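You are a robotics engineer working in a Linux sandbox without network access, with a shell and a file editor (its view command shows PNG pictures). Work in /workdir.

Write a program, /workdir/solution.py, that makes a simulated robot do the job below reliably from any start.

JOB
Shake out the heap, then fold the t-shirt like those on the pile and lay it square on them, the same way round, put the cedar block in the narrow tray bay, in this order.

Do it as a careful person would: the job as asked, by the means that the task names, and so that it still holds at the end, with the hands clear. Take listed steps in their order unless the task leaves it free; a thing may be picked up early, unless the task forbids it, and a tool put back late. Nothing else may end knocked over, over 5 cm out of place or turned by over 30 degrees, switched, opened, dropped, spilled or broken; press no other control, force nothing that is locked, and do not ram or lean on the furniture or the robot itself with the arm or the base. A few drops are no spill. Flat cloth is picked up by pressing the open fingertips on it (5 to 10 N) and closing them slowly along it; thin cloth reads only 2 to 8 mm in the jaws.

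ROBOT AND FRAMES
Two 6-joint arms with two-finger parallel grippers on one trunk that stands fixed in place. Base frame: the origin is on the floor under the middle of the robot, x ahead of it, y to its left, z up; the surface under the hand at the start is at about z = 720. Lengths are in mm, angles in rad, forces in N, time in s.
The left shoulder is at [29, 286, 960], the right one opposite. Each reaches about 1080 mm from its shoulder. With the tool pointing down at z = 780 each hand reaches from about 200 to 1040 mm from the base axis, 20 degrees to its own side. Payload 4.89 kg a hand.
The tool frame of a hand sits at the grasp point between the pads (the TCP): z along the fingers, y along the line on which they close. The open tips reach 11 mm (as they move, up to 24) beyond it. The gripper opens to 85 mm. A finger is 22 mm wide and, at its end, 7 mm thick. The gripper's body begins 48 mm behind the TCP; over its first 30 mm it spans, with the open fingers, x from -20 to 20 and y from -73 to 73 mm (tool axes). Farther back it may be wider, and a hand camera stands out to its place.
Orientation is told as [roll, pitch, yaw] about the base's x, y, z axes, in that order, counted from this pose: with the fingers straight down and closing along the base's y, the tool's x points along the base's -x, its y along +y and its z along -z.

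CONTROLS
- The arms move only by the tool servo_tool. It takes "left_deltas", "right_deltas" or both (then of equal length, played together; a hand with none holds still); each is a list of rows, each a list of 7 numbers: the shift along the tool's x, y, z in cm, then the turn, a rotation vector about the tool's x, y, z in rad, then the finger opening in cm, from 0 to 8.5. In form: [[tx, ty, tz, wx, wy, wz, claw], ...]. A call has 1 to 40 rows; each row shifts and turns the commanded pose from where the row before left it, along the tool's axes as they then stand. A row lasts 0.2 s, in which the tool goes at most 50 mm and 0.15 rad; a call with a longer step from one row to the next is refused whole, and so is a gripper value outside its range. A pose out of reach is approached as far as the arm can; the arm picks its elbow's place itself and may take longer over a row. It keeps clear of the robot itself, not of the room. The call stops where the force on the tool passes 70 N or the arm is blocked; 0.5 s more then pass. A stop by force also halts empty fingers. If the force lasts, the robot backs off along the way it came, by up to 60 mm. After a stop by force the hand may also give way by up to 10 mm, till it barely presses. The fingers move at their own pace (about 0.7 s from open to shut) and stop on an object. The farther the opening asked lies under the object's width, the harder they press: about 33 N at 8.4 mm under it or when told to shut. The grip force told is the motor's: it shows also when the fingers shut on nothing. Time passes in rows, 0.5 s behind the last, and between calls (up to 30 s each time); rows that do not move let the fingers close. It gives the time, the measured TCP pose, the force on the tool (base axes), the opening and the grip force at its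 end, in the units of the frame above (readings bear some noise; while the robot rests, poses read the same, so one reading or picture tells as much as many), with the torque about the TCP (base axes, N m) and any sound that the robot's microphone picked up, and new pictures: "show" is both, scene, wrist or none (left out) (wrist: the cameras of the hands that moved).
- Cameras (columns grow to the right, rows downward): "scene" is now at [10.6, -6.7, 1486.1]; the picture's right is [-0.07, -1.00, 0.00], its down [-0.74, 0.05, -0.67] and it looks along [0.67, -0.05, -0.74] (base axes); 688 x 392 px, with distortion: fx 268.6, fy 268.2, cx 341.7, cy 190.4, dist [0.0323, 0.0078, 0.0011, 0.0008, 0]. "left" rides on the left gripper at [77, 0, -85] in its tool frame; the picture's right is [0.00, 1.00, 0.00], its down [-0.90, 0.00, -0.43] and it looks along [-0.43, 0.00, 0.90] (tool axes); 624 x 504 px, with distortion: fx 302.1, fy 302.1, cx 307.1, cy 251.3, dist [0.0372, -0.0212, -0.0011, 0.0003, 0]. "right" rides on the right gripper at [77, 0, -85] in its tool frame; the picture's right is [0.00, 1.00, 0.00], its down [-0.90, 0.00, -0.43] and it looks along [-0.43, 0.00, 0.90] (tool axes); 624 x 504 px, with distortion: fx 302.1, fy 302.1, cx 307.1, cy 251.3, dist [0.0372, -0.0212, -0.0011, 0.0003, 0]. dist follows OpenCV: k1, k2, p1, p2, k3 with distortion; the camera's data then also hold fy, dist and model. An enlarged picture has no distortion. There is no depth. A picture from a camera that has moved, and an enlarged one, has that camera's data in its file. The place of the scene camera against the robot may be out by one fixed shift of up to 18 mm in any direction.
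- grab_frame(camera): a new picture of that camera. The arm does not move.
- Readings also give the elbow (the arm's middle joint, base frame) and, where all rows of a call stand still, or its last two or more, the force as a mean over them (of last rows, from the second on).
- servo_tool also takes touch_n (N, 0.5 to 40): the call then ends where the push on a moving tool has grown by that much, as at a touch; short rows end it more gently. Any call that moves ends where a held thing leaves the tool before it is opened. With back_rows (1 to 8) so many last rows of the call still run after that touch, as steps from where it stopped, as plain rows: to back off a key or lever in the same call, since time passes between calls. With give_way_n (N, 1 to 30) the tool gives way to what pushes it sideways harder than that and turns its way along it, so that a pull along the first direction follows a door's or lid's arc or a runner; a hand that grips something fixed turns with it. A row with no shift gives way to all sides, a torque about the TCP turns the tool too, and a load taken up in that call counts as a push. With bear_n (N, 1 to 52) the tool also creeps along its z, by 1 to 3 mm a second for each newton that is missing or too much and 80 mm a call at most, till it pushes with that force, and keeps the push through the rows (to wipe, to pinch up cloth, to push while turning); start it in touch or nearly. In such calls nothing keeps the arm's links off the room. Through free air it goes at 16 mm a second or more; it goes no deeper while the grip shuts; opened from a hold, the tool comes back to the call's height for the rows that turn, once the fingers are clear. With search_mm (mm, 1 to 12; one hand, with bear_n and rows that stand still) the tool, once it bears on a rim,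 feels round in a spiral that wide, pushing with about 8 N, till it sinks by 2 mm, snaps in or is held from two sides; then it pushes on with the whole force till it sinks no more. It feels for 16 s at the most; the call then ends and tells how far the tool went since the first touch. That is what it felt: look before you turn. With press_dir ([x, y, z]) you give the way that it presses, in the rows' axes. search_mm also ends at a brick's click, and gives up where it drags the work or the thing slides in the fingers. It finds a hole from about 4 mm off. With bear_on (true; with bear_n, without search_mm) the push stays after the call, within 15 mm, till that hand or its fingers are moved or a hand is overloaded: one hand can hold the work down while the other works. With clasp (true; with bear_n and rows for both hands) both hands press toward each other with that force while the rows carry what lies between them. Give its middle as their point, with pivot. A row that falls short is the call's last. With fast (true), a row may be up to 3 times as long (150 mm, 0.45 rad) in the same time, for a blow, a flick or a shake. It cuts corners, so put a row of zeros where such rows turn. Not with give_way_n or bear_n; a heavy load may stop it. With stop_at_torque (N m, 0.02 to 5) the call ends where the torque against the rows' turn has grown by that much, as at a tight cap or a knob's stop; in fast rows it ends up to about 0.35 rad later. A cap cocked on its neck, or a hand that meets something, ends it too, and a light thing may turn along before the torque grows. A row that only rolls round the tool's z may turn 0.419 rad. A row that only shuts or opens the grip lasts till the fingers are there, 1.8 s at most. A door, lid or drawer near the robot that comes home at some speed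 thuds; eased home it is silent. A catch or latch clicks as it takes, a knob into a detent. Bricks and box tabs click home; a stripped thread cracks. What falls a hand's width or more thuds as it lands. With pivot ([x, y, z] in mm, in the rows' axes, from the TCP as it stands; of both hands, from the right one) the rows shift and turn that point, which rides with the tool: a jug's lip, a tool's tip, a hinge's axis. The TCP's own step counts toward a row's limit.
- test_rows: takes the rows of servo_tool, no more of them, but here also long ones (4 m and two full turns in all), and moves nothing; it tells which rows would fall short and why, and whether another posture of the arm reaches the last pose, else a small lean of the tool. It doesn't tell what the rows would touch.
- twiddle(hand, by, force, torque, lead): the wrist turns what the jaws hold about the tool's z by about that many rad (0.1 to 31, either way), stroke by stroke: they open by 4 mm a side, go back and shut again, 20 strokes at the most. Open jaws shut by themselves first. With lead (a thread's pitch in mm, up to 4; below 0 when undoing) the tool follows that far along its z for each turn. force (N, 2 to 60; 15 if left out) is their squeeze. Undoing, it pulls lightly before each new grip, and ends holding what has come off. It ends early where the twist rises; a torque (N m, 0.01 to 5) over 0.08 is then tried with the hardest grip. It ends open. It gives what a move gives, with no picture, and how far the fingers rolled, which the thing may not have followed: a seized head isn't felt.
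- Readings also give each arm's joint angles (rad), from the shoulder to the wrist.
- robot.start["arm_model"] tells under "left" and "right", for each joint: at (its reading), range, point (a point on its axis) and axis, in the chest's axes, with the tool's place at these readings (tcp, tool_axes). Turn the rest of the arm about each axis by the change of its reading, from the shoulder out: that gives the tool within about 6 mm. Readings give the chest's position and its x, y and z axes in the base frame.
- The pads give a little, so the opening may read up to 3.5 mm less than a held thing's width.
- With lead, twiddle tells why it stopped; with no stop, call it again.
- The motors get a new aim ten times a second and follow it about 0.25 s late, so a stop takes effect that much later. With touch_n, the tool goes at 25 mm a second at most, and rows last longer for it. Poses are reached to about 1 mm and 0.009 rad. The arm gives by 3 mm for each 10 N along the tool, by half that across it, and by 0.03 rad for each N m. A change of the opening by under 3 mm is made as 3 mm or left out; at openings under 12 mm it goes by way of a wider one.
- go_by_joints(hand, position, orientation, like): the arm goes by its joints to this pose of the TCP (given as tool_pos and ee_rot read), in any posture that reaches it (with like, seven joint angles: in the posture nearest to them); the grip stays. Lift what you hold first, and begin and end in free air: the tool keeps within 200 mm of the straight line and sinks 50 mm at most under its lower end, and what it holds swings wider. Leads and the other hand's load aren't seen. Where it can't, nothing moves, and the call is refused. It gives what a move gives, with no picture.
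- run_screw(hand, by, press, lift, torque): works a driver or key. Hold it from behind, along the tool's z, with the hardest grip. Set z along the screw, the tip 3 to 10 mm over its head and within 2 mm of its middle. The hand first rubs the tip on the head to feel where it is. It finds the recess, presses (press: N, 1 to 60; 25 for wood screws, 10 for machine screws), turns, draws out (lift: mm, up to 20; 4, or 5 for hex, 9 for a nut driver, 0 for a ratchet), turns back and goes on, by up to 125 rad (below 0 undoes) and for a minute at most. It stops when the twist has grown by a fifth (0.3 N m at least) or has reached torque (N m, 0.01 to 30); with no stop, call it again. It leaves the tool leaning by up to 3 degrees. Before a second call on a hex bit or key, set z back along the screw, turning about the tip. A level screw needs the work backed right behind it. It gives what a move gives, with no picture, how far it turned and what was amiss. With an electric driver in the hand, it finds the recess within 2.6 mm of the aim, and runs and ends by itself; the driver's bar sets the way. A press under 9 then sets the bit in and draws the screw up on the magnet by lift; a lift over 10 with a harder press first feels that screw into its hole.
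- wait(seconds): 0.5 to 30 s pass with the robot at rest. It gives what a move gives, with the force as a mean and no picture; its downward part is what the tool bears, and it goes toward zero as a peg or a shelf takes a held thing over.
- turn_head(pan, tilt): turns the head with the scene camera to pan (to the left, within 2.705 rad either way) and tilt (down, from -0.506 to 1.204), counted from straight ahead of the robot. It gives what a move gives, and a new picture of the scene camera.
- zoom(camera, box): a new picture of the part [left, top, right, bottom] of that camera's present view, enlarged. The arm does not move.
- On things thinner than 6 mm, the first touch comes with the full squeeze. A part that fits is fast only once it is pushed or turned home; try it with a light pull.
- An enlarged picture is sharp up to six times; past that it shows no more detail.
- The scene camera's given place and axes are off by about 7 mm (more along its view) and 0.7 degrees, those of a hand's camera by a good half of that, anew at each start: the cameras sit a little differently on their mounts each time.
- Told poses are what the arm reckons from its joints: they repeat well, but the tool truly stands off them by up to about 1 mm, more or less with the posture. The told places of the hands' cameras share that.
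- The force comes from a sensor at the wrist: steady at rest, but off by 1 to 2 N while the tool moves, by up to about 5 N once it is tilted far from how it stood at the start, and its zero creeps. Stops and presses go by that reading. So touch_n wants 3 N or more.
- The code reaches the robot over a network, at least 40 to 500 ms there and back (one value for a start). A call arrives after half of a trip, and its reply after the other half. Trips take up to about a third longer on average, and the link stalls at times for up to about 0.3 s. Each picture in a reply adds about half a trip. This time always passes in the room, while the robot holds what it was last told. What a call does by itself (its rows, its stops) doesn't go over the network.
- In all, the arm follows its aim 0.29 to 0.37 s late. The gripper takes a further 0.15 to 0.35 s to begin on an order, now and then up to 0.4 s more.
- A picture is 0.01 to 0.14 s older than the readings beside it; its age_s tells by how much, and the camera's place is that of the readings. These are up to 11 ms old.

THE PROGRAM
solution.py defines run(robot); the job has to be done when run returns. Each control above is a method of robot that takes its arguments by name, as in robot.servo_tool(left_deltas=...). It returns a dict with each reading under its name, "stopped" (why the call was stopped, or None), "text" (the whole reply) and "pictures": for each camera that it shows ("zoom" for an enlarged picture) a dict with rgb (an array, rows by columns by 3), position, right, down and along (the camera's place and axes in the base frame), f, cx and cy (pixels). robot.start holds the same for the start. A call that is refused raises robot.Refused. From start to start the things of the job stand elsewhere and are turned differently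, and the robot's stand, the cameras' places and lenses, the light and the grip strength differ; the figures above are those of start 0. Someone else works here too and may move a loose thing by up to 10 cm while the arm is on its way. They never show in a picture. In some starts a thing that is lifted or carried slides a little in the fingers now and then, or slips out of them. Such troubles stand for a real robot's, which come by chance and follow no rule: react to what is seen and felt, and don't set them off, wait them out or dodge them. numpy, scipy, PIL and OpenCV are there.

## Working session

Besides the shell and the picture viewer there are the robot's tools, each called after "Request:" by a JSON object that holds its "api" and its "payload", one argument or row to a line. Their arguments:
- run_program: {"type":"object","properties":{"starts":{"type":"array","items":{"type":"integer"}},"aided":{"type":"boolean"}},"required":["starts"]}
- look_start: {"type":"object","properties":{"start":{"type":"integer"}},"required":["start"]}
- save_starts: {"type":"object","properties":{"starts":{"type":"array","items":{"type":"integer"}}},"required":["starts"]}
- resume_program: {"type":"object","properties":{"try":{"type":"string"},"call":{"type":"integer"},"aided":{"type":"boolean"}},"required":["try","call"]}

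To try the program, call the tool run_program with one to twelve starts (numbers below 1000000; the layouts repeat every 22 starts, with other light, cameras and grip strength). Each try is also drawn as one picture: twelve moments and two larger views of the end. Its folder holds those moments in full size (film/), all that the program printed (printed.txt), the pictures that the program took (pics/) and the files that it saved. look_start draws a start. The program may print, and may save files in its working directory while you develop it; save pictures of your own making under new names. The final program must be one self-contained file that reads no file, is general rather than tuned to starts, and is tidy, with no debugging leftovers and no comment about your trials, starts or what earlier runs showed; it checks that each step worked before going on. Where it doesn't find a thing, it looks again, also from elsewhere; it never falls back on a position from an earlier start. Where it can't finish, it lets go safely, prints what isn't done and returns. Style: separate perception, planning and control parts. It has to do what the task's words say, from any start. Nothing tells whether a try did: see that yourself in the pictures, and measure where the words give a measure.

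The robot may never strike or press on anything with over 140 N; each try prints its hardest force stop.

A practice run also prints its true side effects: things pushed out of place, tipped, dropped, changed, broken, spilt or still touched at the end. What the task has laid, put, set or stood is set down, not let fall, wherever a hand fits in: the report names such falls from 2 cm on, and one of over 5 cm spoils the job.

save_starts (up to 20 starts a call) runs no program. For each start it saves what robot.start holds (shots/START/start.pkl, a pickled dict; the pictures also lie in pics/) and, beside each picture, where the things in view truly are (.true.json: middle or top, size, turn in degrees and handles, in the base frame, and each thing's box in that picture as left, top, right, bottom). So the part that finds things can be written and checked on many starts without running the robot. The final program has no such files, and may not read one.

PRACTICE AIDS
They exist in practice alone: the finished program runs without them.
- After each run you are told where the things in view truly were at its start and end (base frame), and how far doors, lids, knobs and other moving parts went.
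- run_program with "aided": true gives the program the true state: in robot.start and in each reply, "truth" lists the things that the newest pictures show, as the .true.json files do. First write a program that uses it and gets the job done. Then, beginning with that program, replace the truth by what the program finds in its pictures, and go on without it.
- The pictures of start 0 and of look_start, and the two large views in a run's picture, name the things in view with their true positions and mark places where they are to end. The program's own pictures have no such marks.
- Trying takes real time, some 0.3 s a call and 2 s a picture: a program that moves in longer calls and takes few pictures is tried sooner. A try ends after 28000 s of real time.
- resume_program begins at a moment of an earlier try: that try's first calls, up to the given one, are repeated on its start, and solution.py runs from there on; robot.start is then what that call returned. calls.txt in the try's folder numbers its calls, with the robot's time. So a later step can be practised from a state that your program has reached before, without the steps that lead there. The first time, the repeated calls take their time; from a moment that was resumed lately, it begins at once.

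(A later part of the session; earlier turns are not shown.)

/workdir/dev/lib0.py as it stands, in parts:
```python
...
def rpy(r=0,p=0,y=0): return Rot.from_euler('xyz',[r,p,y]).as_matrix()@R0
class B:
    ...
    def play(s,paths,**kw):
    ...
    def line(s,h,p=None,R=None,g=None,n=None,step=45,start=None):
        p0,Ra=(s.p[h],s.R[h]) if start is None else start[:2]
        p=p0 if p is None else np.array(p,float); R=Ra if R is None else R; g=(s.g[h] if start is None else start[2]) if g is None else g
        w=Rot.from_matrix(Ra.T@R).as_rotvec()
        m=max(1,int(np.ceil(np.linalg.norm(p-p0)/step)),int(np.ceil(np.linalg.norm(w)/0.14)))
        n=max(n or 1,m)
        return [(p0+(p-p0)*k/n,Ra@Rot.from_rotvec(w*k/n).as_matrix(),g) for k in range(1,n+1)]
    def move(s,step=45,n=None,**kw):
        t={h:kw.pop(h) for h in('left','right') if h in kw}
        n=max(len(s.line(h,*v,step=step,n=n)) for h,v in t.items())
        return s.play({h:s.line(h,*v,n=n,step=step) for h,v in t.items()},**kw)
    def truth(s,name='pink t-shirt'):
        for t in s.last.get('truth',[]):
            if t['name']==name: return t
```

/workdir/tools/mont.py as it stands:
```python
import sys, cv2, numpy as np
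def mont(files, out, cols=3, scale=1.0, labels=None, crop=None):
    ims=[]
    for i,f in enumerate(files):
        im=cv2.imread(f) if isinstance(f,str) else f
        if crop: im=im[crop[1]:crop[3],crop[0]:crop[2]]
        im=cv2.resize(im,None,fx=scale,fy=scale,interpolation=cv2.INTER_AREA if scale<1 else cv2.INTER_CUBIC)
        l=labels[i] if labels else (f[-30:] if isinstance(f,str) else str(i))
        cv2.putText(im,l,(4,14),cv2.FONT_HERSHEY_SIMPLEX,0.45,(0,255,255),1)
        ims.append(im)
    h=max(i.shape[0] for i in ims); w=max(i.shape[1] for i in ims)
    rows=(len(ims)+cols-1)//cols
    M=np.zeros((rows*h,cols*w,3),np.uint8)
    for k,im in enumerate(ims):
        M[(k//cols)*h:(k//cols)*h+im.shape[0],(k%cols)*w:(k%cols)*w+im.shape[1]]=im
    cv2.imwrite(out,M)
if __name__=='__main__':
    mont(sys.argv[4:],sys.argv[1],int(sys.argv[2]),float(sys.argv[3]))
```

Request:
{"api": "run_program", "payload": {
  "starts": [0],
  "aided": true
}}

```text
start 0: the program ran to its end; ended at 20 s after 9 calls; force stops 0; side effects: ts tee is still touched; picture: runs/003_start0/film.png
truly, at the start (base frame, mm): pink t-shirt middle [695.0, 29.0, 755.0], its own corners (two of the hem, then the upper outer ends) [[700.0, 110.0, 722.0], [718.0, 34.0, 721.0], [597.0, 12.0, 721.0], [768.0, 90.0, 723.0]], the middle of its top edge [642.0, -62.0, 721.0], 17% lying open; cedar block middle [540.0, 277.0, 731.0], turned -103.0 degrees; narrow tray bay top [566.0, -317.0, 724.0], turned -112.0 degrees; folded pink t-shirt middle [724.0, -376.0, 755.0], turned -111.0 degrees; white clothes tray middle [699.0, -370.0, 728.0], turned -112.0 degrees
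truly, at the end (base frame, mm): pink t-shirt middle [692.0, 36.0, 1180.0], its own corners (two of the hem, then the upper outer ends) [[699.0, 57.0, 1098.0], [712.0, 31.0, 1190.0], [605.0, 35.0, 1151.0], [751.0, 66.0, 1013.0]], the middle of its top edge [655.0, -34.0, 1117.0], 12% lying open; cedar block middle [540.0, 277.0, 731.0], turned -103.0 degrees; narrow tray bay top [566.0, -317.0, 724.0], turned -112.0 degrees; folded pink t-shirt middle [724.0, -376.0, 755.0], turned -111.0 degrees; folded black t-shirt middle [729.0, -382.0, 734.0], turned -112.0 degrees; white clothes tray middle [699.0, -370.0, 728.0], turned -112.0 degrees
r as the arm can: row 11 (row 11: joint 3 at its end (1 is at the shoulder); short by 19.0 mm and 0.0 rad)
right_tool_pos: [600.1, -449.4, 1099.6]
right_ee_rot: [-0.002, 0.0, 0.0]
right_ft_force: [0.1, -0.2, -0.2]
right_moment: [0.02, 0.01, 0.01]
right_opening: 85.2
right_finger_force: 0.1
right_joint angles: [-0.304, 0.08, 0.0, 1.597, 1.679, 1.573, -0.302]
right_elbow: [95.1, -424.1, 1384.1]
left joints allow a turn about the tool's z of: [3.316, -2.618]
chest position: [-0.1, -0.0, 960.0]
chest axes: [[1.0, 0.0, -0.0001], [0.0, 1.0, 0.0], [0.0001, 0.0, 1.0]]
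head pan, tilt: [-0.068, 0.831]
[{'name': 'pink t-shirt', 'centre': [692.0, 36.0, 1180.0], 'corners': [[756.0, 83.0, 1013.0], [606.0, 60.0, 1161.0], [610.0, -14.0, 1183.0], [778.0, -15.0, 1073.0]], 'top_z': 1266.0, 'own_corners': [[699.0, 57.0, 1098.0], [712.0, 32.0, 1190.0], [605.0, 35.0, 1151.0], [754.0, 65.0, 1014.0]], 'lies_open': 0.12, 'neck': [656.0, -34.0, 1117.0]}, {'name': 'cedar block', 'centre': [540.0, 277.0, 731.0], 'size': [70.0, 30.0, 22.0], 'yaw': -103.0, 'tilt': 0, 'foot_top_z': [720.0, 742.0]}, {'name': 'narrow tray bay', 'top': [566.0, -317.0, 724.0], 'size': [230.0, 54.0], 'yaw': -112.0}, {'name': 'folded pink t-shirt', 'centre': [724.0, -376.0, 755.0], 'size': [215.0, 244.0, 21.0], 'yaw': -111.0, 'tilt': 0, 'foot_top_z': [745.0, 765.0]}, {'name': 'folded black t-shirt', 'centre': [729.0, -382.0, 734.0], 'size': [215.0, 244.0, 21.0], 'yaw': -112.0, 'tilt': 0, 'foot_top_z': [722.0, 746.0]}, {'name': 'white clothes tray', 'centre': [699.0, -370.0, 728.0], 'size': [245.0, 350.0, 16.0], 'yaw': -112.0, 'tilt': 0, 'foot_top_z': [720.0, 736.0]}]
 t 20.1 real 129 None ('l', [694.4, 29.9, 1236.0], [0.2, -0.3, -0.9], 20.0, 30.4) ('r', [600.0, -449.4, 1099.7], [0.1, 0.2, -0.2], 85.2, 0.2)
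time: 20.1
left_tool_pos: [694.4, 29.9, 1236.0]
left_ee_rot: [-0.002, -0.003, -0.003]
left_ft_force: [0.2, -0.3, -0.9]
left_moment: [0.09, 0.04, 0.02]
left_opening: 20.0
left_finger_force: 30.4
left_joint angles: [0.37, 0.848, 0.0, 0.075, 0.929, 1.571, 0.367]
left_elbow: [354.9, 298.1, 1241.0]
right_tool_pos: [600.0, -449.4, 1099.7]
right_ee_rot: [-0.002, 0.0, -0.002]
right_ft_force: [0.1, 0.2, -0.2]
right_moment: [-0.04, 0.03, 0.01]
right_opening: 85.2
right_finger_force: 0.2
right_joint angles: [-0.304, 0.08, 0.0, 1.597, 1.679, 1.573, -0.302]
right_elbow: [95.1, -424.1, 1384.1]
chest position: [-0.2, -0.0, 960.0]
chest axes: [[1.0, 0.0, 0.0], [0.0, 1.0, 0.0], [0.0, 0.0, 1.0]]
head pan, tilt: [0.0, 0.552]
```

```bash
cd /workdir; cd runs/003_start0; ls -R . | head -80; cat calls.txt | cut -c1-200; grep -a "real" printed.txt; grep -a -A3 "time: " printed.txt | head -40
```

```text
.:
calls.txt
film
film.png
pics
printed.txt
solution.py

./film:
00_0s.png
01_4s.png
02_4s.png
03_10s.png
04_10s.png
05_15s.png
06_15s.png
07_18s.png
08_18s.png
09_20s.png
10_20s.png
11_20s.png

./pics:
000_left.json
000_left.png
000_right.json
000_right.png
000_scene.json
000_scene.png
001_zoom.json
001_zoom.png
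002_zoom.json
002_zoom.png
003_left.json
003_left.png
003_right.json
003_right.png
003_scene.json
003_scene.png
004_zoom.json
004_zoom.png
006_left.json
006_left.png
006_scene.json
006_scene.png
007_left.json
007_left.png
007_scene.json
007_scene.png
008_left.json
008_left.png
008_scene.json
008_scene.png
009_scene.json
009_scene.png
1 0.2 s zoom
2 0.7 s zoom
3 4.0 s servo_tool
4 4.7 s zoom
5 7.8 s servo_tool
6 10.3 s servo_tool
7 14.6 s servo_tool
8 18.3 s servo_tool
9 20.1 s turn_head
 t 4.0 real 6 None ('l', [639.8, 30.7, 1099.7], [0.7, 0.1, 1.0], 85.2, 0.1) ('r', [690.0, -369.4, 999.9], [0.4, 1.0, 0.2], 85.2, 0.0)
 t 7.8 real 9 None ('l', [695.1, 28.8, 900.1], [0.0, 0.4, 0.5], 85.2, 0.1) ('r', [600.0, -449.5, 1099.6], [0.5, 0.7, -0.3], 85.2, 0.0)
 t 10.3 real 24 None ('l', [694.8, 28.6, 760.9], [0.1, 0.0, 1.8], 85.2, 0.2) ('r', [599.9, -449.6, 1099.7], [0.5, 0.7, -0.4], 85.2, 0.1)
 t 14.6 real 69 None ('l', [696.0, 28.6, 763.5], [0.0, -1.4, 6.8], 20.8, 31.7) ('r', [599.8, -449.6, 1099.7], [0.4, 0.7, -0.3], 85.2, 0.1)
 t 18.3 real 112 None ('l', [694.4, 30.0, 1236.1], [-0.1, 0.0, -0.8], 20.0, 30.3) ('r', [600.1, -449.4, 1099.6], [0.1, -0.2, -0.2], 85.2, 0.1)
 t 20.1 real 129 None ('l', [694.4, 29.9, 1236.0], [0.2, -0.3, -0.9], 20.0, 30.4) ('r', [600.0, -449.4, 1099.7], [0.1, 0.2, -0.2], 85.2, 0.2)
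time: 14.6
left_tool_pos: [696.0, 28.6, 763.5]
left_ee_rot: [-0.004, 0.002, -0.003]
left_ft_force: [0.0, -1.4, 6.8]
--
time: 18.3
left_tool_pos: [694.4, 30.0, 1236.1]
left_ee_rot: [-0.002, -0.005, -0.003]
left_ft_force: [-0.1, 0.0, -0.8]
--
time: 20.1
left_tool_pos: [694.4, 29.9, 1236.0]
left_ee_rot: [-0.002, -0.003, -0.003]
left_ft_force: [0.2, -0.3, -0.9]
```

View /workdir/runs/003_start0/film.png

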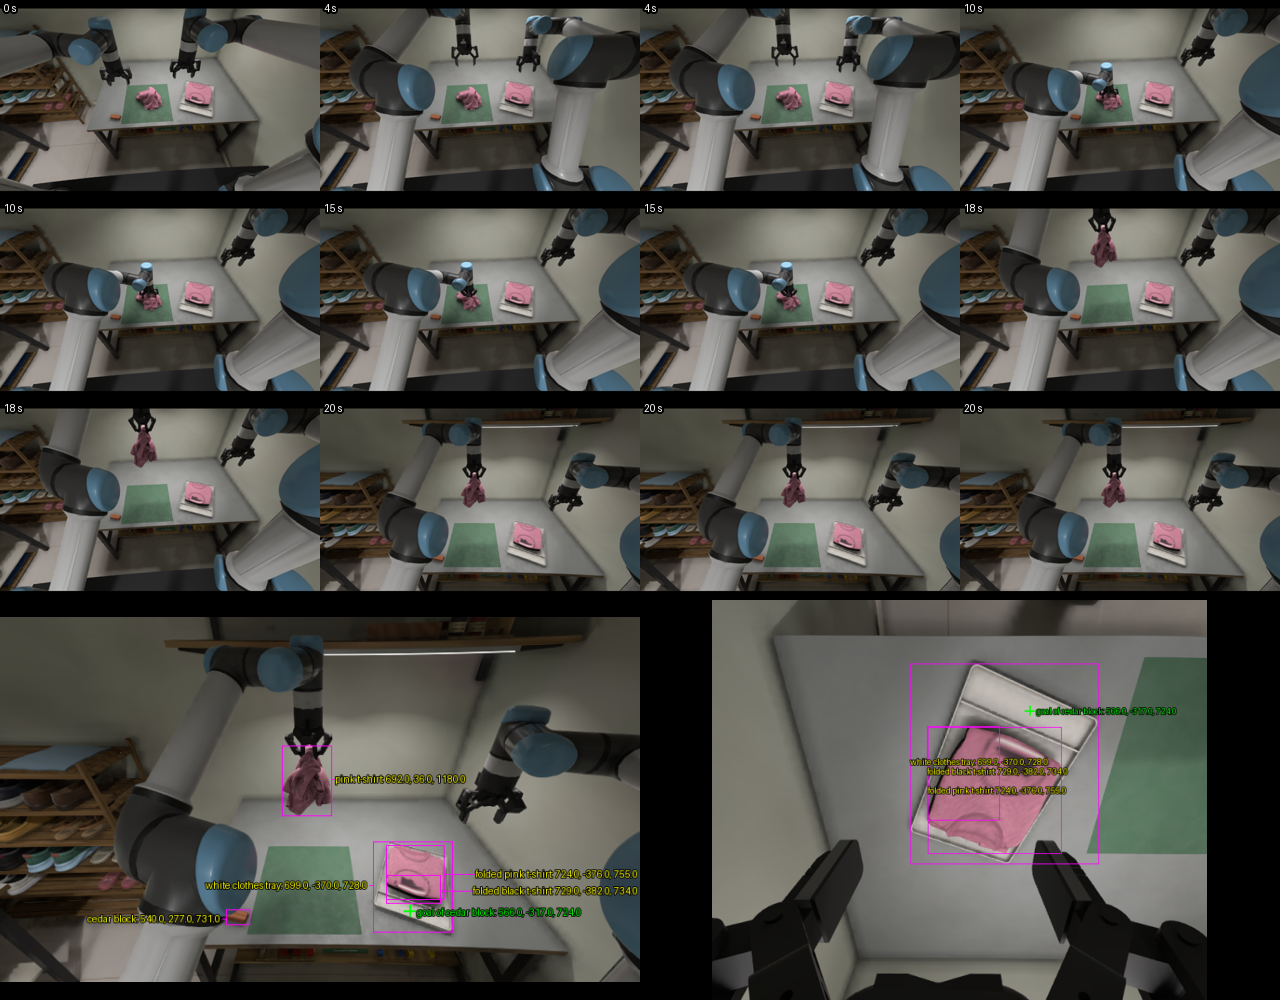

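```bash
cd /workdir; P=runs/003_start0/pics; python3 tools/mont.py v/a.png 3 1 $P/001_zoom.png $P/002_zoom.png $P/004_zoom.png $P/003_right.png $P/003_left.png $P/008_left.png; cat $P/004_zoom.json; python3 -c "
import cv2
for n in ('001','004'): print(cv2.imread('$P/%s_zoom.png'%n).shape)"
```

```text
{"position": [657.3, -368.7, 1109.3], "right": [-0.0001, 1.0, 0.0019], "down": [1.0, 0.0001, 0.005], "along": [0.005, 0.0019, -1.0], "f": 588.2, "cx": 306.5, "cy": 253.5, "age_s": 0.033}(389, 688, 3)
(503, 624, 3)
```

View /workdir/v/a.png

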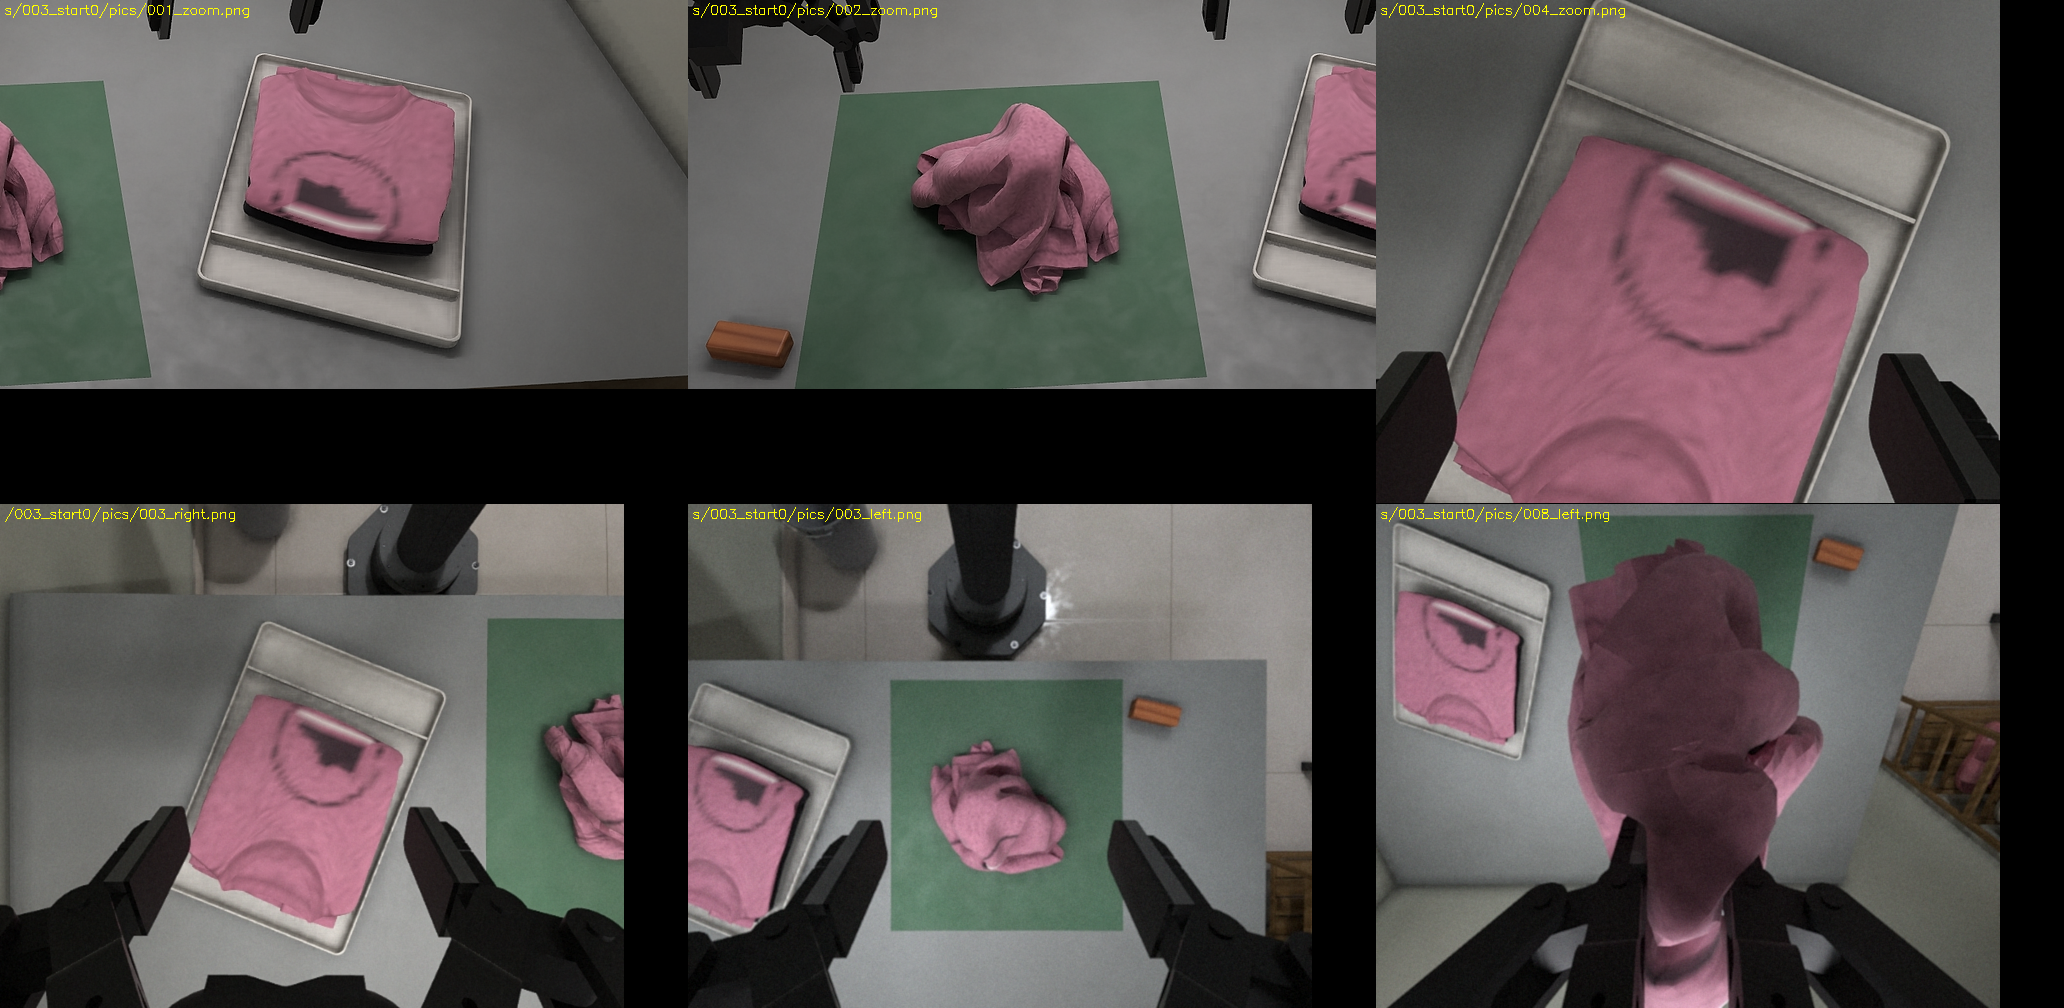

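```bash
cd /workdir; which gcc g++ cc clang tcc rustc go as ld make; pip list 2>/dev/null; lscpu | grep -E "Model name|Flags" | cut -c1-900; df -h /workdir | tail -1; grep -a "fell short\|as the arm\|joints allow" runs/003_start0/printed.txt | head
```

```text
/dev/vda        252G  1.5G   80G   2% /
left joints allow a turn about the tool's z of: [3.316, -2.618]
left hand out of reach, approached as far as the arm can: row 11 (row 11: joint 3 at its end (1 is at the shoulder); short by 19.0 mm and 0.0 rad)
left joints allow a turn about the tool's z of: [3.316, -2.618]which: no gcc in (/usr/local/sbin:/usr/local/bin:/usr/sbin:/usr/bin:/sbin:/bin)
which: no g++ in (/usr/local/sbin:/usr/local/bin:/usr/sbin:/usr/bin:/sbin:/bin)
which: no cc in (/usr/local/sbin:/usr/local/bin:/usr/sbin:/usr/bin:/sbin:/bin)
which: no clang in (/usr/local/sbin:/usr/local/bin:/usr/sbin:/usr/bin:/sbin:/bin)
which: no tcc in (/usr/local/sbin:/usr/local/bin:/usr/sbin:/usr/bin:/sbin:/bin)
which: no rustc in (/usr/local/sbin:/usr/local/bin:/usr/sbin:/usr/bin:/sbin:/bin)
which: no go in (/usr/local/sbin:/usr/local/bin:/usr/sbin:/usr/bin:/sbin:/bin)
which: no as in (/usr/local/sbin:/usr/local/bin:/usr/sbin:/usr/bin:/sbin:/bin)
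which: no ld in (/usr/local/sbin:/usr/local/bin:/usr/sbin:/usr/bin:/sbin:/bin)
which: no make in (/usr/local/sbin:/usr/local/bin:/usr/sbin:/usr/bin:/sbin:/bin)
bash: lscpu: command not found
```

```bash
cd /workdir; cat > tools/cam.py <<'E'
import numpy as np, cv2, json
def load(png):
    d=json.load(open(png[:-4]+'.json'))
    d={k:(np.array(v) if isinstance(v,list) else v) for k,v in d.items()}
    d['rgb']=cv2.imread(png)[:,:,::-1].copy()
    return d
def project(c,P):
    D=np.asarray(P,float)-c['position']
    z=np.maximum(D@c['along'],1e-3); x=D@c['right']/z; y=D@c['down']/z
    if c.get('dist') is not None:
        k1,k2,p1,p2,k3=c['dist']; r2=np.minimum(x*x+y*y,3.0); k=1+k1*r2+k2*r2*r2+k3*r2**3
        x,y=x*k+2*p1*x*y+p2*(r2+2*x*x),y*k+p1*(r2+2*y*y)+2*p2*x*y
    return np.stack([c['cx']+c['f']*x,c['cy']+c.get('fy',c['f'])*y],-1)
def ortho(c,box,mm=2.0,z=720):
    x0,x1,y0,y1=box
    X,Y=np.meshgrid(np.arange(x1,x0,-mm),np.arange(y1,y0,-mm),indexing='ij')
    uv=project(c,np.stack([X,Y,np.full_like(X,z)],-1)).astype(np.float32)
    return cv2.remap(c['rgb'],uv[...,0],uv[...,1],cv2.INTER_CUBIC)
E
python3 - <<'E'
import sys; sys.path.insert(0,'tools')
from cam import *; from mont import mont
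ims=[];L=[0,2,3,5,7,12,1,4,15,11,20,21]
box=(0,1600,-1200,800);mm=4
for i in L:
    c=load(f'shots/{i}/pics/000_scene.png'); o=ortho(c,box,mm)[:,:,::-1].copy()
    px=lambda x,y:(int((box[3]-y)/mm),int((box[1]-x)/mm))
    for y in(420,-420):
        cv2.circle(o,px(60,y),int(919/mm),(0,255,255),1);cv2.circle(o,px(60,y),int(1050/mm),(0,128,255),1)
    for x in range(0,1601,200):
        for y in range(-1200,801,200): cv2.circle(o,px(x,y),2 if y else 3,(255,0,0),-1)
    ims.append(o)
mont(ims,'v/a.png',4,1,[str(i) for i in L])
E
```

```text
(no output)
```

View /workdir/v/a.png

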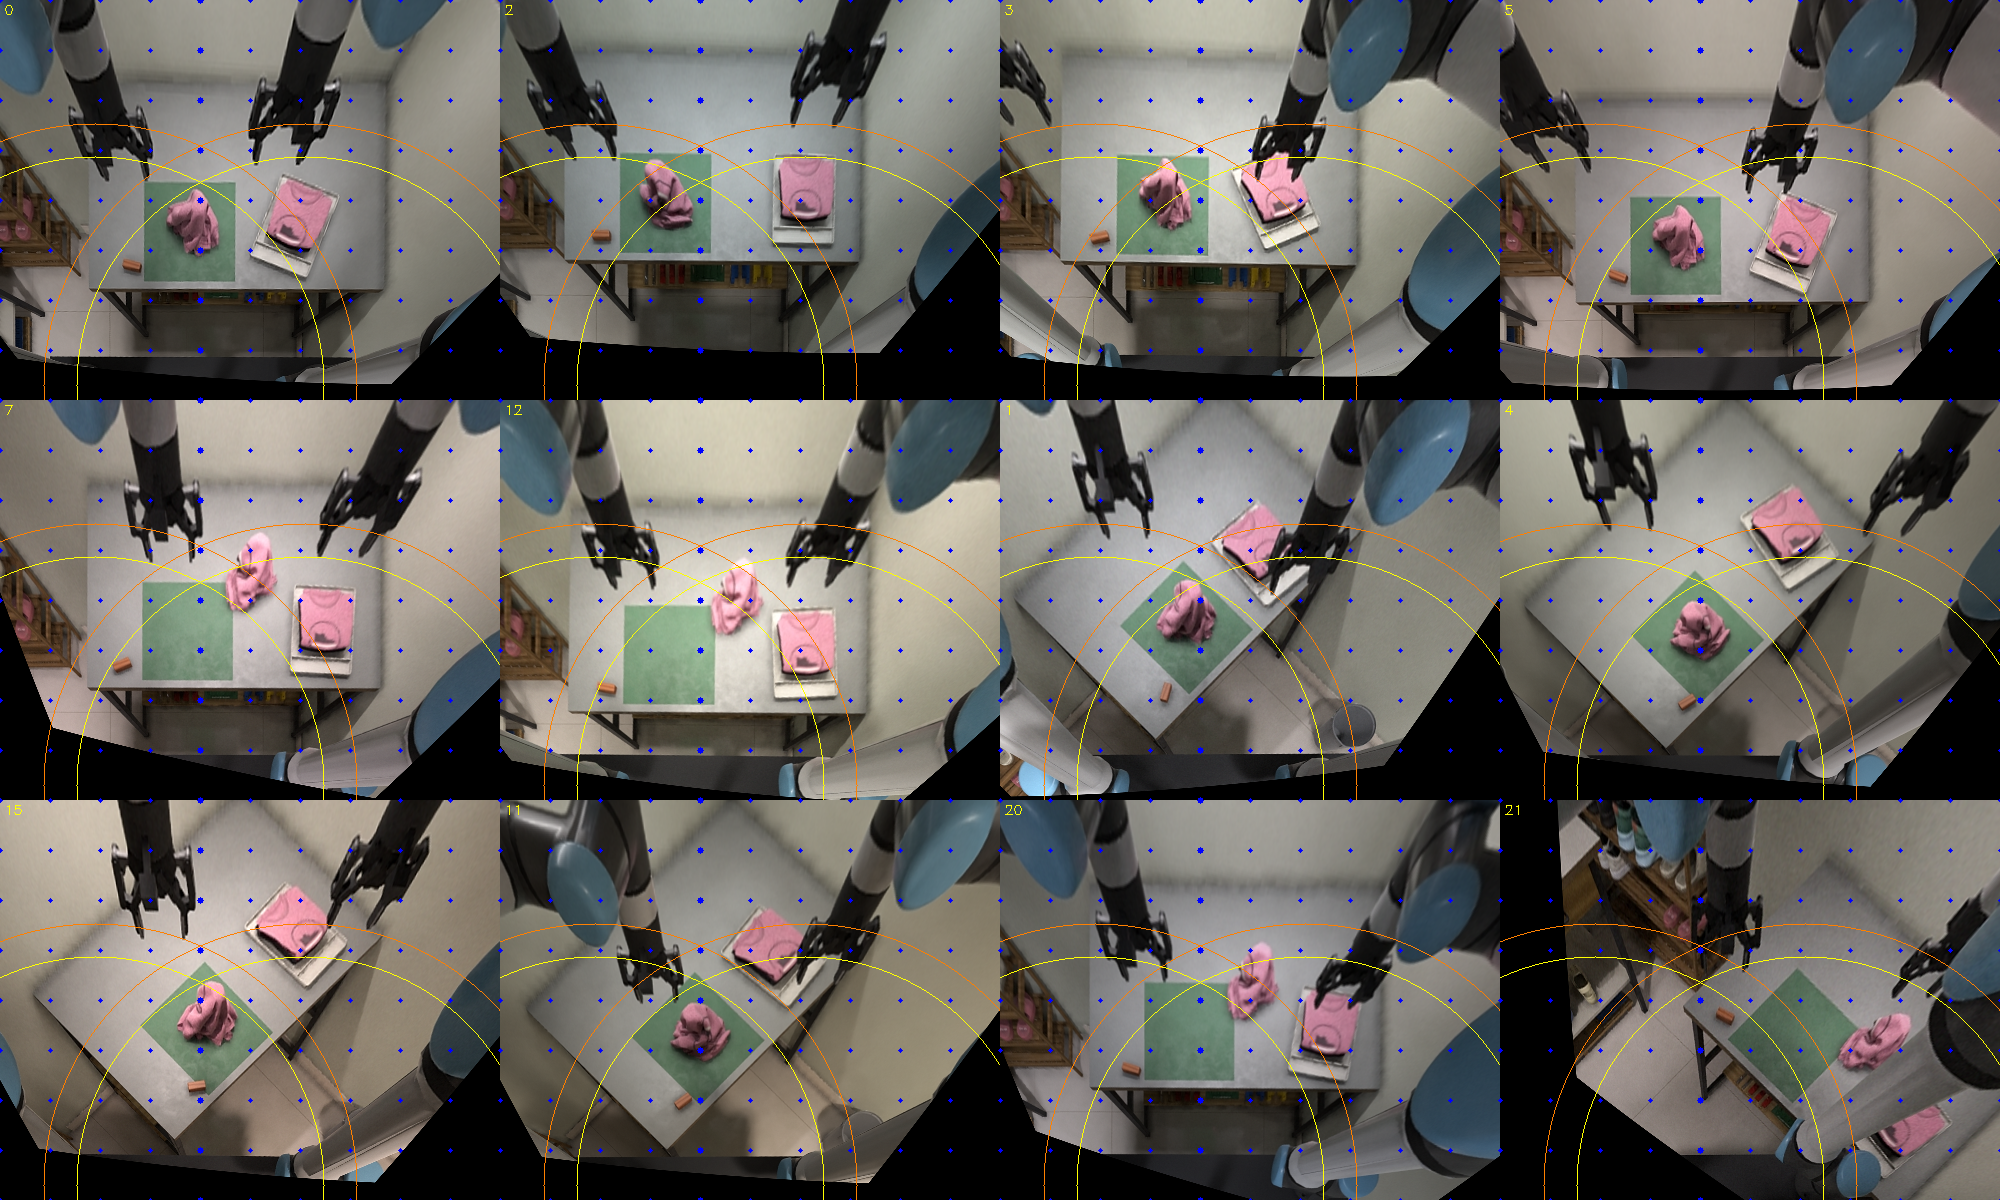

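```bash
cd /workdir; cat >> dev/lib0.py <<'E'
    def path(s,h,way,step=45):
        out=[];st=(s.p[h],s.R[h],s.g[h])
        for w in way:
            w=list(w)+[None]*(4-len(w))
            out+=s.line(h,w[0],w[1],w[2],n=w[3],step=step,start=st); st=out[-1]
        return out
    def pinch(s,T,op=4.0,force=6,show=None):
        s.play({h:s.path(h,[([p[0],p[1],800],R,op),([p[0],p[1],748],None,None,2)]) for h,(p,R) in T.items()},**({'show':show} if show else {}))
        s.play({h:[(s.p[h],s.R[h],g) for g in [op,op,op,op*.8,op*.6,op*.4,op*.2,0,0]] for h in T},bear_n=force)
    def tt(s):
        t=s.truth()
        if t: print('   TRUTH',t['own_corners'],'neck',t['neck'],'open',t['lies_open'])
        return t
E
cat dev/lib0.py > solution.py; cat >> solution.py <<'E'
def run(robot):
    print('wall',time.time())
    b=B(robot)
    t=b.tt(); c=np.array(t['centre'])
    b.move(left=([c[0],c[1],900],rpy(),4.0),right=([550,-350,1050],rpy()))
    b.move(left=([c[0],c[1],805],),step=30,show='wrist')
    b.move(left=(None,None,0.0),n=2)
    b.move(left=([620,40,1250],),show='scene')
    t=b.tt()
    b.play({'left':b.path('left',[([650,-20,1100],),([650,280,900],)]),'right':b.path('right',[([600,-100,1000],)])},show='both')
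    t=b.tt()
    oc=np.array(t['own_corners']); k=np.argmin(oc[:,1]); q=oc[k]+[0,15,0]
    b.pinch({'right':(q,rpy())},show='wrist')
    b.move(left=(None,None,8.5),right=([q[0],q[1],850],),show='both')
    b.tt()
    b.move(left=([550,400,1050],),right=([620,0,1350],),show='scene')
    b.tt()
    b.last=robot.turn_head(pan=0,tilt=0.55); b.tt()
    robot.zoom(camera='scene',box=[200,50,490,280])
    print('wall',time.time())
E
```

```text
(no output)
```

Request:
{"api": "run_program", "payload": {
  "starts": [0,2,4,5],
  "aided": true
}}

```text
start 0: the program ran to its end; ended at 31 s after 11 calls; force stops 0; side effects: ts tee is still touched; picture: runs/004_start0/film.png
truly, at the start (base frame, mm): pink t-shirt middle [695.0, 29.0, 755.0], its own corners (two of the hem, then the upper outer ends) [[700.0, 110.0, 722.0], [718.0, 34.0, 721.0], [597.0, 12.0, 721.0], [768.0, 90.0, 723.0]], the middle of its top edge [642.0, -62.0, 721.0], 17% lying open; cedar block middle [540.0, 277.0, 731.0], turned -103.0 degrees; narrow tray bay top [566.0, -317.0, 724.0], turned -112.0 degrees; folded pink t-shirt middle [724.0, -376.0, 755.0], turned -111.0 degrees; white clothes tray middle [699.0, -370.0, 728.0], turned -112.0 degrees
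truly, at the end (base frame, mm): pink t-shirt middle [644.0, 25.0, 976.0], its own corners (two of the hem, then the upper outer ends) [[582.0, -3.0, 731.0], [690.0, 15.0, 901.0], [623.0, 19.0, 1246.0], [702.0, 20.0, 766.0]], the middle of its top edge [595.0, -17.0, 1005.0], 9% lying open; cedar block middle [540.0, 277.0, 731.0], turned -103.0 degrees; narrow tray bay top [566.0, -317.0, 724.0], turned -112.0 degrees
wall 1798390273.7398417
   TRUTH [[700.0, 110.0, 722.0], [718.0, 34.0, 721.0], [597.0, 12.0, 721.0], [768.0, 90.0, 723.0]] neck [642.0, -62.0, 721.0] open 0.17
 t 2.1 real 2 None ('l', [694.7, 28.2, 899.8], [0.1, -0.5, -0.1], 40.4, 0.1) ('r', [550.2, -350.4, 1050.2], [-0.3, 0.2, -0.2], 85.2, 0.0)
 t 3.9 real 11 None ('l', [695.1, 28.6, 806.0], [0.5, -0.1, 0.6], 40.4, 0.3) ('r', [550.1, -350.4, 1050.2], [-0.1, 0.8, -0.5], 85.2, 0.0)
 t 7.1 real 33 None ('l', [695.0, 28.6, 805.5], [0.4, -0.2, 0.7], 4.4, 32.9) ('r', [550.1, -350.4, 1050.2], [-0.1, 0.4, -0.4], 85.2, 0.0)
 t 10.3 real 56 None ('l', [620.0, 39.7, 1250.4], [0.2, 0.3, -0.8], 4.4, 33.3) ('r', [550.2, -350.4, 1050.1], [0.4, 0.4, 0.1], 85.2, 0.1)
   TRUTH [[557.0, 70.0, 1026.0], [623.0, 37.0, 1093.0], [613.0, -17.0, 958.0], [590.0, 93.0, 937.0]] neck [671.0, -27.0, 987.0] open 0.13
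 t 14.1 real 80 None ('l', [649.4, 279.0, 901.3], [0.5, -0.5, -0.3], 4.4, 32.7) ('r', [599.8, -99.7, 1000.5], [0.1, 0.0, -0.1], 85.2, 0.0)
   TRUTH [[581.0, 229.0, 723.0], [666.0, 244.0, 754.0], [619.0, 103.0, 721.0], [618.0, 156.0, 724.0]] neck [674.0, 84.0, 743.0] open 0.17
 t 17.3 real 100 None ('l', [649.9, 279.4, 900.9], [0.1, -0.8, 0.3], 4.4, 32.7) ('r', [618.8, 117.4, 749.0], [0.3, 0.3, 1.1], 40.4, 0.1)
 t 22.9 real 139 None ('l', [649.8, 279.3, 900.9], [0.3, -0.8, 0.1], 4.4, 33.1) ('r', [619.3, 118.2, 748.3], [1.0, 1.0, 5.8], 4.8, 32.8)
 t 25.2 real 160 None ('l', [649.8, 279.3, 900.8], [0.4, -0.3, 0.4], 85.2, 0.0) ('r', [618.9, 118.0, 846.8], [0.5, 0.3, -0.7], 4.4, 32.6)
   TRUTH [[576.0, 216.0, 725.0], [663.0, 241.0, 732.0], [619.0, 118.0, 820.0], [618.0, 143.0, 724.0]] neck [684.0, 89.0, 747.0] open 0.2
 t 28.9 real 187 None ('l', [558.8, 389.3, 1038.6], [0.0, 0.4, 0.0], 85.2, 0.0) ('r', [621.9, 18.7, 1273.8], [0.0, 0.6, -0.3], 4.4, 33.1)
   TRUTH [[578.0, 11.0, 731.0], [690.0, 45.0, 903.0], [623.0, 18.0, 1247.0], [701.0, 62.0, 768.0]] neck [605.0, -17.0, 1002.0] open 0.1
   TRUTH [[572.0, 9.0, 731.0], [680.0, 25.0, 900.0], [623.0, 19.0, 1246.0], [686.0, 38.0, 765.0]] neck [597.0, -20.0, 1005.0] open 0.09
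wall 1798390474.4360223

start 2: the program ran to its end; ended at 24 s after 11 calls; force stops 0; side effects: ts tee is still touched; picture: runs/004_start2/film.png
truly, at the start (base frame, mm): pink t-shirt middle [775.0, 147.0, 755.0], its own corners (two of the hem, then the upper outer ends) [[770.0, 66.0, 722.0], [752.0, 142.0, 721.0], [873.0, 164.0, 721.0], [702.0, 86.0, 723.0]], the middle of its top edge [828.0, 238.0, 721.0], 17% lying open; cedar block middle [645.0, 402.0, 731.0], turned -89.0 degrees; narrow tray bay top [649.0, -405.0, 724.0], turned -91.0 degrees; folded pink t-shirt middle [818.0, -404.0, 755.0], turned -90.0 degrees; white clothes tray middle [793.0, -407.0, 728.0], turned -91.0 degrees; folded black t-shirt middle [824.0, -408.0, 734.0], turned -92.0 degrees
truly, at the end (base frame, mm): pink t-shirt middle [614.0, 9.0, 967.0], its own corners (two of the hem, then the upper outer ends) [[578.0, -2.0, 886.0], [657.0, 20.0, 722.0], [591.0, -29.0, 756.0], [628.0, 10.0, 1256.0]], the middle of its top edge [647.0, -61.0, 1011.0], 12% lying open; cedar block middle [645.0, 402.0, 731.0], turned -89.0 degrees; narrow tray bay top [649.0, -405.0, 724.0], turned -91.0 degrees
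wall 1798390274.9840415
   TRUTH [[770.0, 66.0, 722.0], [752.0, 142.0, 721.0], [873.0, 164.0, 721.0], [702.0, 86.0, 723.0]] neck [828.0, 238.0, 721.0] open 0.17
 t 2.1 real 2 None ('l', [774.9, 146.9, 900.6], [0.1, 0.0, 0.4], 40.1, 0.0) ('r', [549.5, -350.7, 1050.2], [0.0, -0.5, 0.6], 85.1, 0.0)
 t 3.5 real 9 None ('l', [775.0, 147.2, 804.9], [0.0, 0.4, 0.9], 40.1, 0.1) ('r', [549.9, -350.2, 1049.8], [0.1, -0.1, 0.3], 85.1, 0.1)
 t 5.2 real 21 None ('l', [775.1, 147.3, 804.7], [0.4, 0.2, 1.0], 4.4, 40.1) ('r', [550.2, -350.0, 1049.7], [0.0, -0.4, 0.0], 85.1, 0.0)
 t 8.0 real 41 None ('l', [619.6, 41.0, 1249.4], [0.0, 0.2, -0.9], 4.4, 39.8) ('r', [550.4, -349.9, 1049.6], [-0.1, -0.6, -0.6], 85.1, 0.1)
   TRUTH [[682.0, 8.0, 1028.0], [613.0, 29.0, 1090.0], [608.0, 104.0, 957.0], [637.0, -32.0, 939.0]] neck [550.0, 99.0, 988.0] open 0.14
 t 11.3 real 64 None ('l', [648.9, 280.2, 900.2], [0.2, -0.1, 0.0], 4.4, 39.9) ('r', [599.9, -99.6, 1000.0], [0.0, -0.3, -0.1], 85.1, 0.0)
   TRUTH [[709.0, 171.0, 722.0], [636.0, 214.0, 762.0], [660.0, 198.0, 721.0], [675.0, 42.0, 726.0]] neck [590.0, 185.0, 721.0] open 0.23
 t 13.7 real 78 None ('l', [649.1, 279.9, 900.3], [-0.1, 0.1, -0.4], 4.4, 39.7) ('r', [674.5, 57.4, 748.1], [-0.4, -0.5, 0.3], 40.1, 0.0)
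 t 18.7 real 110 None ('l', [649.1, 280.0, 900.2], [0.3, 0.1, -0.8], 4.4, 39.9) ('r', [675.3, 58.0, 746.2], [0.6, 0.3, 6.1], 2.9, 39.6)
 t 20.0 real 121 None ('l', [649.1, 279.9, 900.2], [-0.3, 0.0, 0.4], 84.7, 0.1) ('r', [674.8, 57.0, 847.3], [-0.3, -0.6, -0.6], 2.9, 39.7)
   TRUTH [[717.0, 164.0, 722.0], [638.0, 218.0, 737.0], [660.0, 199.0, 721.0], [675.0, 56.0, 830.0]] neck [591.0, 183.0, 722.0] open 0.28
 t 23.0 real 142 None ('l', [558.5, 390.3, 1038.0], [0.0, 0.3, -0.2], 84.7, 0.0) ('r', [627.8, 9.8, 1273.2], [-0.2, -0.2, -0.9], 2.9, 40.1)
   TRUTH [[556.0, 24.0, 890.0], [665.0, 1.0, 722.0], [556.0, -4.0, 756.0], [629.0, 9.0, 1256.0]] neck [632.0, -62.0, 1009.0] open 0.12
   TRUTH [[571.0, 0.0, 887.0], [658.0, 18.0, 722.0], [581.0, -33.0, 757.0], [628.0, 10.0, 1256.0]] neck [644.0, -61.0, 1011.0] open 0.12
wall 1798390424.560191

start 4: the program ran to its end; ended at 24 s after 11 calls; force stops 0; side effects: ts tee is still touched; picture: runs/004_start4/film.png
truly, at the start (base frame, mm): pink t-shirt middle [656.0, 15.0, 755.0], its own corners (two of the hem, then the upper outer ends) [[710.0, -45.0, 722.0], [644.0, -4.0, 721.0], [714.0, 97.0, 721.0], [648.0, -79.0, 723.0]], the middle of its top edge [629.0, 117.0, 721.0], 17% lying open; cedar block middle [392.0, 63.0, 731.0], turned -57.0 degrees; narrow tray bay top [934.0, -423.0, 724.0], turned -56.0 degrees
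truly, at the end (base frame, mm): pink t-shirt middle [620.0, 24.0, 961.0], its own corners (two of the hem, then the upper outer ends) [[601.0, -9.0, 879.0], [705.0, 3.0, 722.0], [572.0, 13.0, 747.0], [642.0, 16.0, 1241.0]], the middle of its top edge [672.0, -37.0, 1001.0], 11% lying open; cedar block middle [392.0, 63.0, 731.0], turned -57.0 degrees; narrow tray bay top [934.0, -423.0, 724.0], turned -56.0 degrees
wall 1798390273.4651349
   TRUTH [[710.0, -45.0, 722.0], [644.0, -4.0, 721.0], [714.0, 97.0, 721.0], [648.0, -79.0, 723.0]] neck [629.0, 117.0, 721.0] open 0.17
 t 1.9 real 2 None ('l', [655.6, 14.5, 900.2], [-0.2, 0.5, 0.5], 40.1, 0.1) ('r', [549.9, -350.1, 1050.6], [0.6, -0.6, -0.2], 85.3, 0.1)
 t 3.4 real 10 None ('l', [655.8, 15.0, 805.2], [-0.3, 0.3, 0.8], 40.1, 0.1) ('r', [549.9, -350.1, 1049.8], [0.5, -0.4, 0.2], 85.3, 0.1)
 t 5.9 real 30 None ('l', [655.8, 15.2, 804.9], [0.0, 0.7, 0.9], 4.4, 21.5) ('r', [549.9, -350.1, 1049.8], [0.7, -0.1, 0.2], 85.3, 0.0)
 t 8.6 real 50 None ('l', [619.5, 40.2, 1249.8], [0.0, 0.0, -0.8], 4.4, 21.1) ('r', [550.1, -350.0, 1049.7], [0.9, 0.1, 0.3], 85.3, 0.0)
   TRUTH [[686.0, 26.0, 1035.0], [616.0, 27.0, 1109.0], [576.0, 86.0, 969.0], [682.0, -19.0, 947.0]] neck [522.0, 100.0, 1012.0] open 0.13
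 t 12.0 real 74 None ('l', [650.0, 279.8, 900.3], [-0.2, 0.5, -0.1], 4.4, 21.7) ('r', [599.1, -99.5, 1000.2], [0.9, -0.2, 0.8], 85.3, 0.1)
   TRUTH [[711.0, 202.0, 722.0], [642.0, 249.0, 764.0], [624.0, 200.0, 721.0], [732.0, 70.0, 728.0]] neck [571.0, 203.0, 728.0] open 0.24
 t 14.6 real 93 None ('l', [650.3, 279.7, 900.0], [-0.1, 0.3, -0.1], 4.4, 21.7) ('r', [730.9, 85.5, 748.1], [0.0, 0.6, 0.8], 40.8, 0.1)
 t 17.6 real 115 None ('l', [650.2, 279.7, 900.0], [0.0, 0.4, 0.0], 4.4, 21.6) ('r', [731.9, 86.0, 746.4], [0.2, 1.0, 6.5], 4.8, 14.0)
 t 18.9 real 125 None ('l', [650.3, 279.7, 899.8], [-0.2, 0.1, 0.4], 84.7, 0.0) ('r', [731.7, 85.1, 845.5], [0.3, -0.1, -0.4], 4.8, 14.7)
   TRUTH [[713.0, 202.0, 722.0], [634.0, 250.0, 723.0], [624.0, 200.0, 721.0], [735.0, 85.0, 824.0]] neck [569.0, 198.0, 728.0] open 0.26
 t 21.9 real 145 None ('l', [559.1, 389.8, 1037.6], [0.0, 0.1, -0.2], 84.7, 0.1) ('r', [637.9, 15.7, 1261.4], [0.3, -0.1, -0.2], 4.8, 14.4)
   TRUTH [[583.0, -12.0, 880.0], [706.0, -16.0, 722.0], [550.0, 16.0, 749.0], [642.0, 16.0, 1241.0]] neck [652.0, -47.0, 999.0] open 0.12
   TRUTH [[597.0, -11.0, 879.0], [705.0, -6.0, 722.0], [563.0, 7.0, 748.0], [642.0, 16.0, 1241.0]] neck [670.0, -39.0, 1001.0] open 0.12
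wall 1798390428.1403525

start 5: the program ran to its end; ended at 32 s after 11 calls; force stops 0; side effects: ts tee is still touched; picture: runs/004_start5/film.png
truly, at the start (base frame, mm): pink t-shirt middle [645.0, 79.0, 755.0], its own corners (two of the hem, then the upper outer ends) [[650.0, 160.0, 722.0], [668.0, 84.0, 721.0], [547.0, 62.0, 721.0], [718.0, 140.0, 723.0]], the middle of its top edge [592.0, -12.0, 721.0], 17% lying open; cedar block middle [503.0, 328.0, 731.0], turned -110.0 degrees; narrow tray bay top [505.0, -324.0, 724.0], turned -112.0 degrees; folded pink t-shirt middle [663.0, -384.0, 755.0], turned -112.0 degrees; white clothes tray middle [638.0, -378.0, 728.0], turned -112.0 degrees; folded black t-shirt middle [667.0, -390.0, 734.0], turned -113.0 degrees
truly, at the end (base frame, mm): pink t-shirt middle [638.0, 19.0, 974.0], its own corners (two of the hem, then the upper outer ends) [[565.0, -8.0, 732.0], [658.0, -30.0, 899.0], [614.0, 16.0, 1240.0], [670.0, 34.0, 758.0]], the middle of its top edge [616.0, -50.0, 997.0], 10% lying open; cedar block middle [503.0, 328.0, 731.0], turned -110.0 degrees; narrow tray bay top [505.0, -324.0, 724.0], turned -112.0 degrees
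wall 1798390273.7066815
   TRUTH [[650.0, 160.0, 722.0], [668.0, 84.0, 721.0], [547.0, 62.0, 721.0], [718.0, 140.0, 723.0]] neck [592.0, -12.0, 721.0] open 0.17
 t 2.1 real 2 None ('l', [644.4, 79.0, 899.2], [0.2, -0.2, 0.0], 39.7, 0.1) ('r', [549.9, -349.5, 1050.2], [0.6, 1.2, -0.5], 85.1, 0.1)
 t 3.8 real 11 None ('l', [644.7, 79.5, 804.7], [0.6, -0.5, 0.9], 40.0, 0.5) ('r', [550.0, -349.6, 1049.9], [-0.1, 0.7, -0.8], 85.1, 0.0)
 t 6.5 real 31 None ('l', [644.6, 79.5, 805.1], [0.5, -0.4, 0.7], 4.5, 36.7) ('r', [550.1, -349.6, 1049.9], [0.2, 0.7, -0.7], 85.1, 0.1)
 t 9.3 real 53 None ('l', [619.1, 40.7, 1249.7], [0.4, -0.3, -0.8], 4.5, 37.2) ('r', [550.2, -349.5, 1049.8], [0.5, 0.5, -0.4], 85.1, 0.1)
   TRUTH [[562.0, 63.0, 1026.0], [626.0, 33.0, 1093.0], [605.0, -6.0, 956.0], [584.0, 95.0, 936.0]] neck [666.0, -34.0, 989.0] open 0.12
 t 12.8 real 79 None ('l', [649.4, 280.1, 899.5], [0.6, -0.9, 0.3], 4.5, 35.9) ('r', [599.6, -99.7, 999.9], [-0.2, 0.8, -0.8], 85.1, 0.0)
   TRUTH [[591.0, 224.0, 725.0], [671.0, 247.0, 753.0], [625.0, 112.0, 721.0], [611.0, 158.0, 727.0]] neck [655.0, 98.0, 738.0] open 0.16
 t 15.9 real 101 None ('l', [650.0, 279.9, 899.5], [0.5, -0.7, -0.2], 4.5, 37.1) ('r', [625.5, 127.4, 748.2], [0.4, 0.1, 1.2], 40.0, 0.0)
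 t 24.8 real 175 None ('l', [649.9, 280.0, 899.5], [0.5, -0.5, -0.4], 4.5, 37.0) ('r', [625.7, 127.8, 748.3], [0.9, 1.8, 5.0], 6.7, 4.5)
 t 26.8 real 193 None ('l', [649.7, 279.9, 899.6], [0.2, 0.0, 0.3], 85.1, 0.0) ('r', [625.3, 126.8, 846.7], [-0.4, -0.3, -0.7], 4.5, 36.9)
   TRUTH [[576.0, 217.0, 725.0], [658.0, 237.0, 731.0], [616.0, 125.0, 813.0], [590.0, 142.0, 722.0]] neck [651.0, 96.0, 821.0] open 0.18
 t 30.2 real 214 None ('l', [558.8, 390.1, 1037.1], [0.8, -0.6, -0.3], 85.1, 0.1) ('r', [623.2, 18.5, 1272.9], [-0.1, 0.0, -1.0], 4.5, 37.3)
   TRUTH [[568.0, -5.0, 732.0], [656.0, 10.0, 896.0], [614.0, 16.0, 1240.0], [685.0, 86.0, 764.0]] neck [600.0, -13.0, 993.0] open 0.1
   TRUTH [[561.0, 25.0, 731.0], [649.0, -18.0, 897.0], [614.0, 16.0, 1240.0], [673.0, 49.0, 759.0]] neck [602.0, -41.0, 997.0] open 0.1
wall 1798390497.6923282
```

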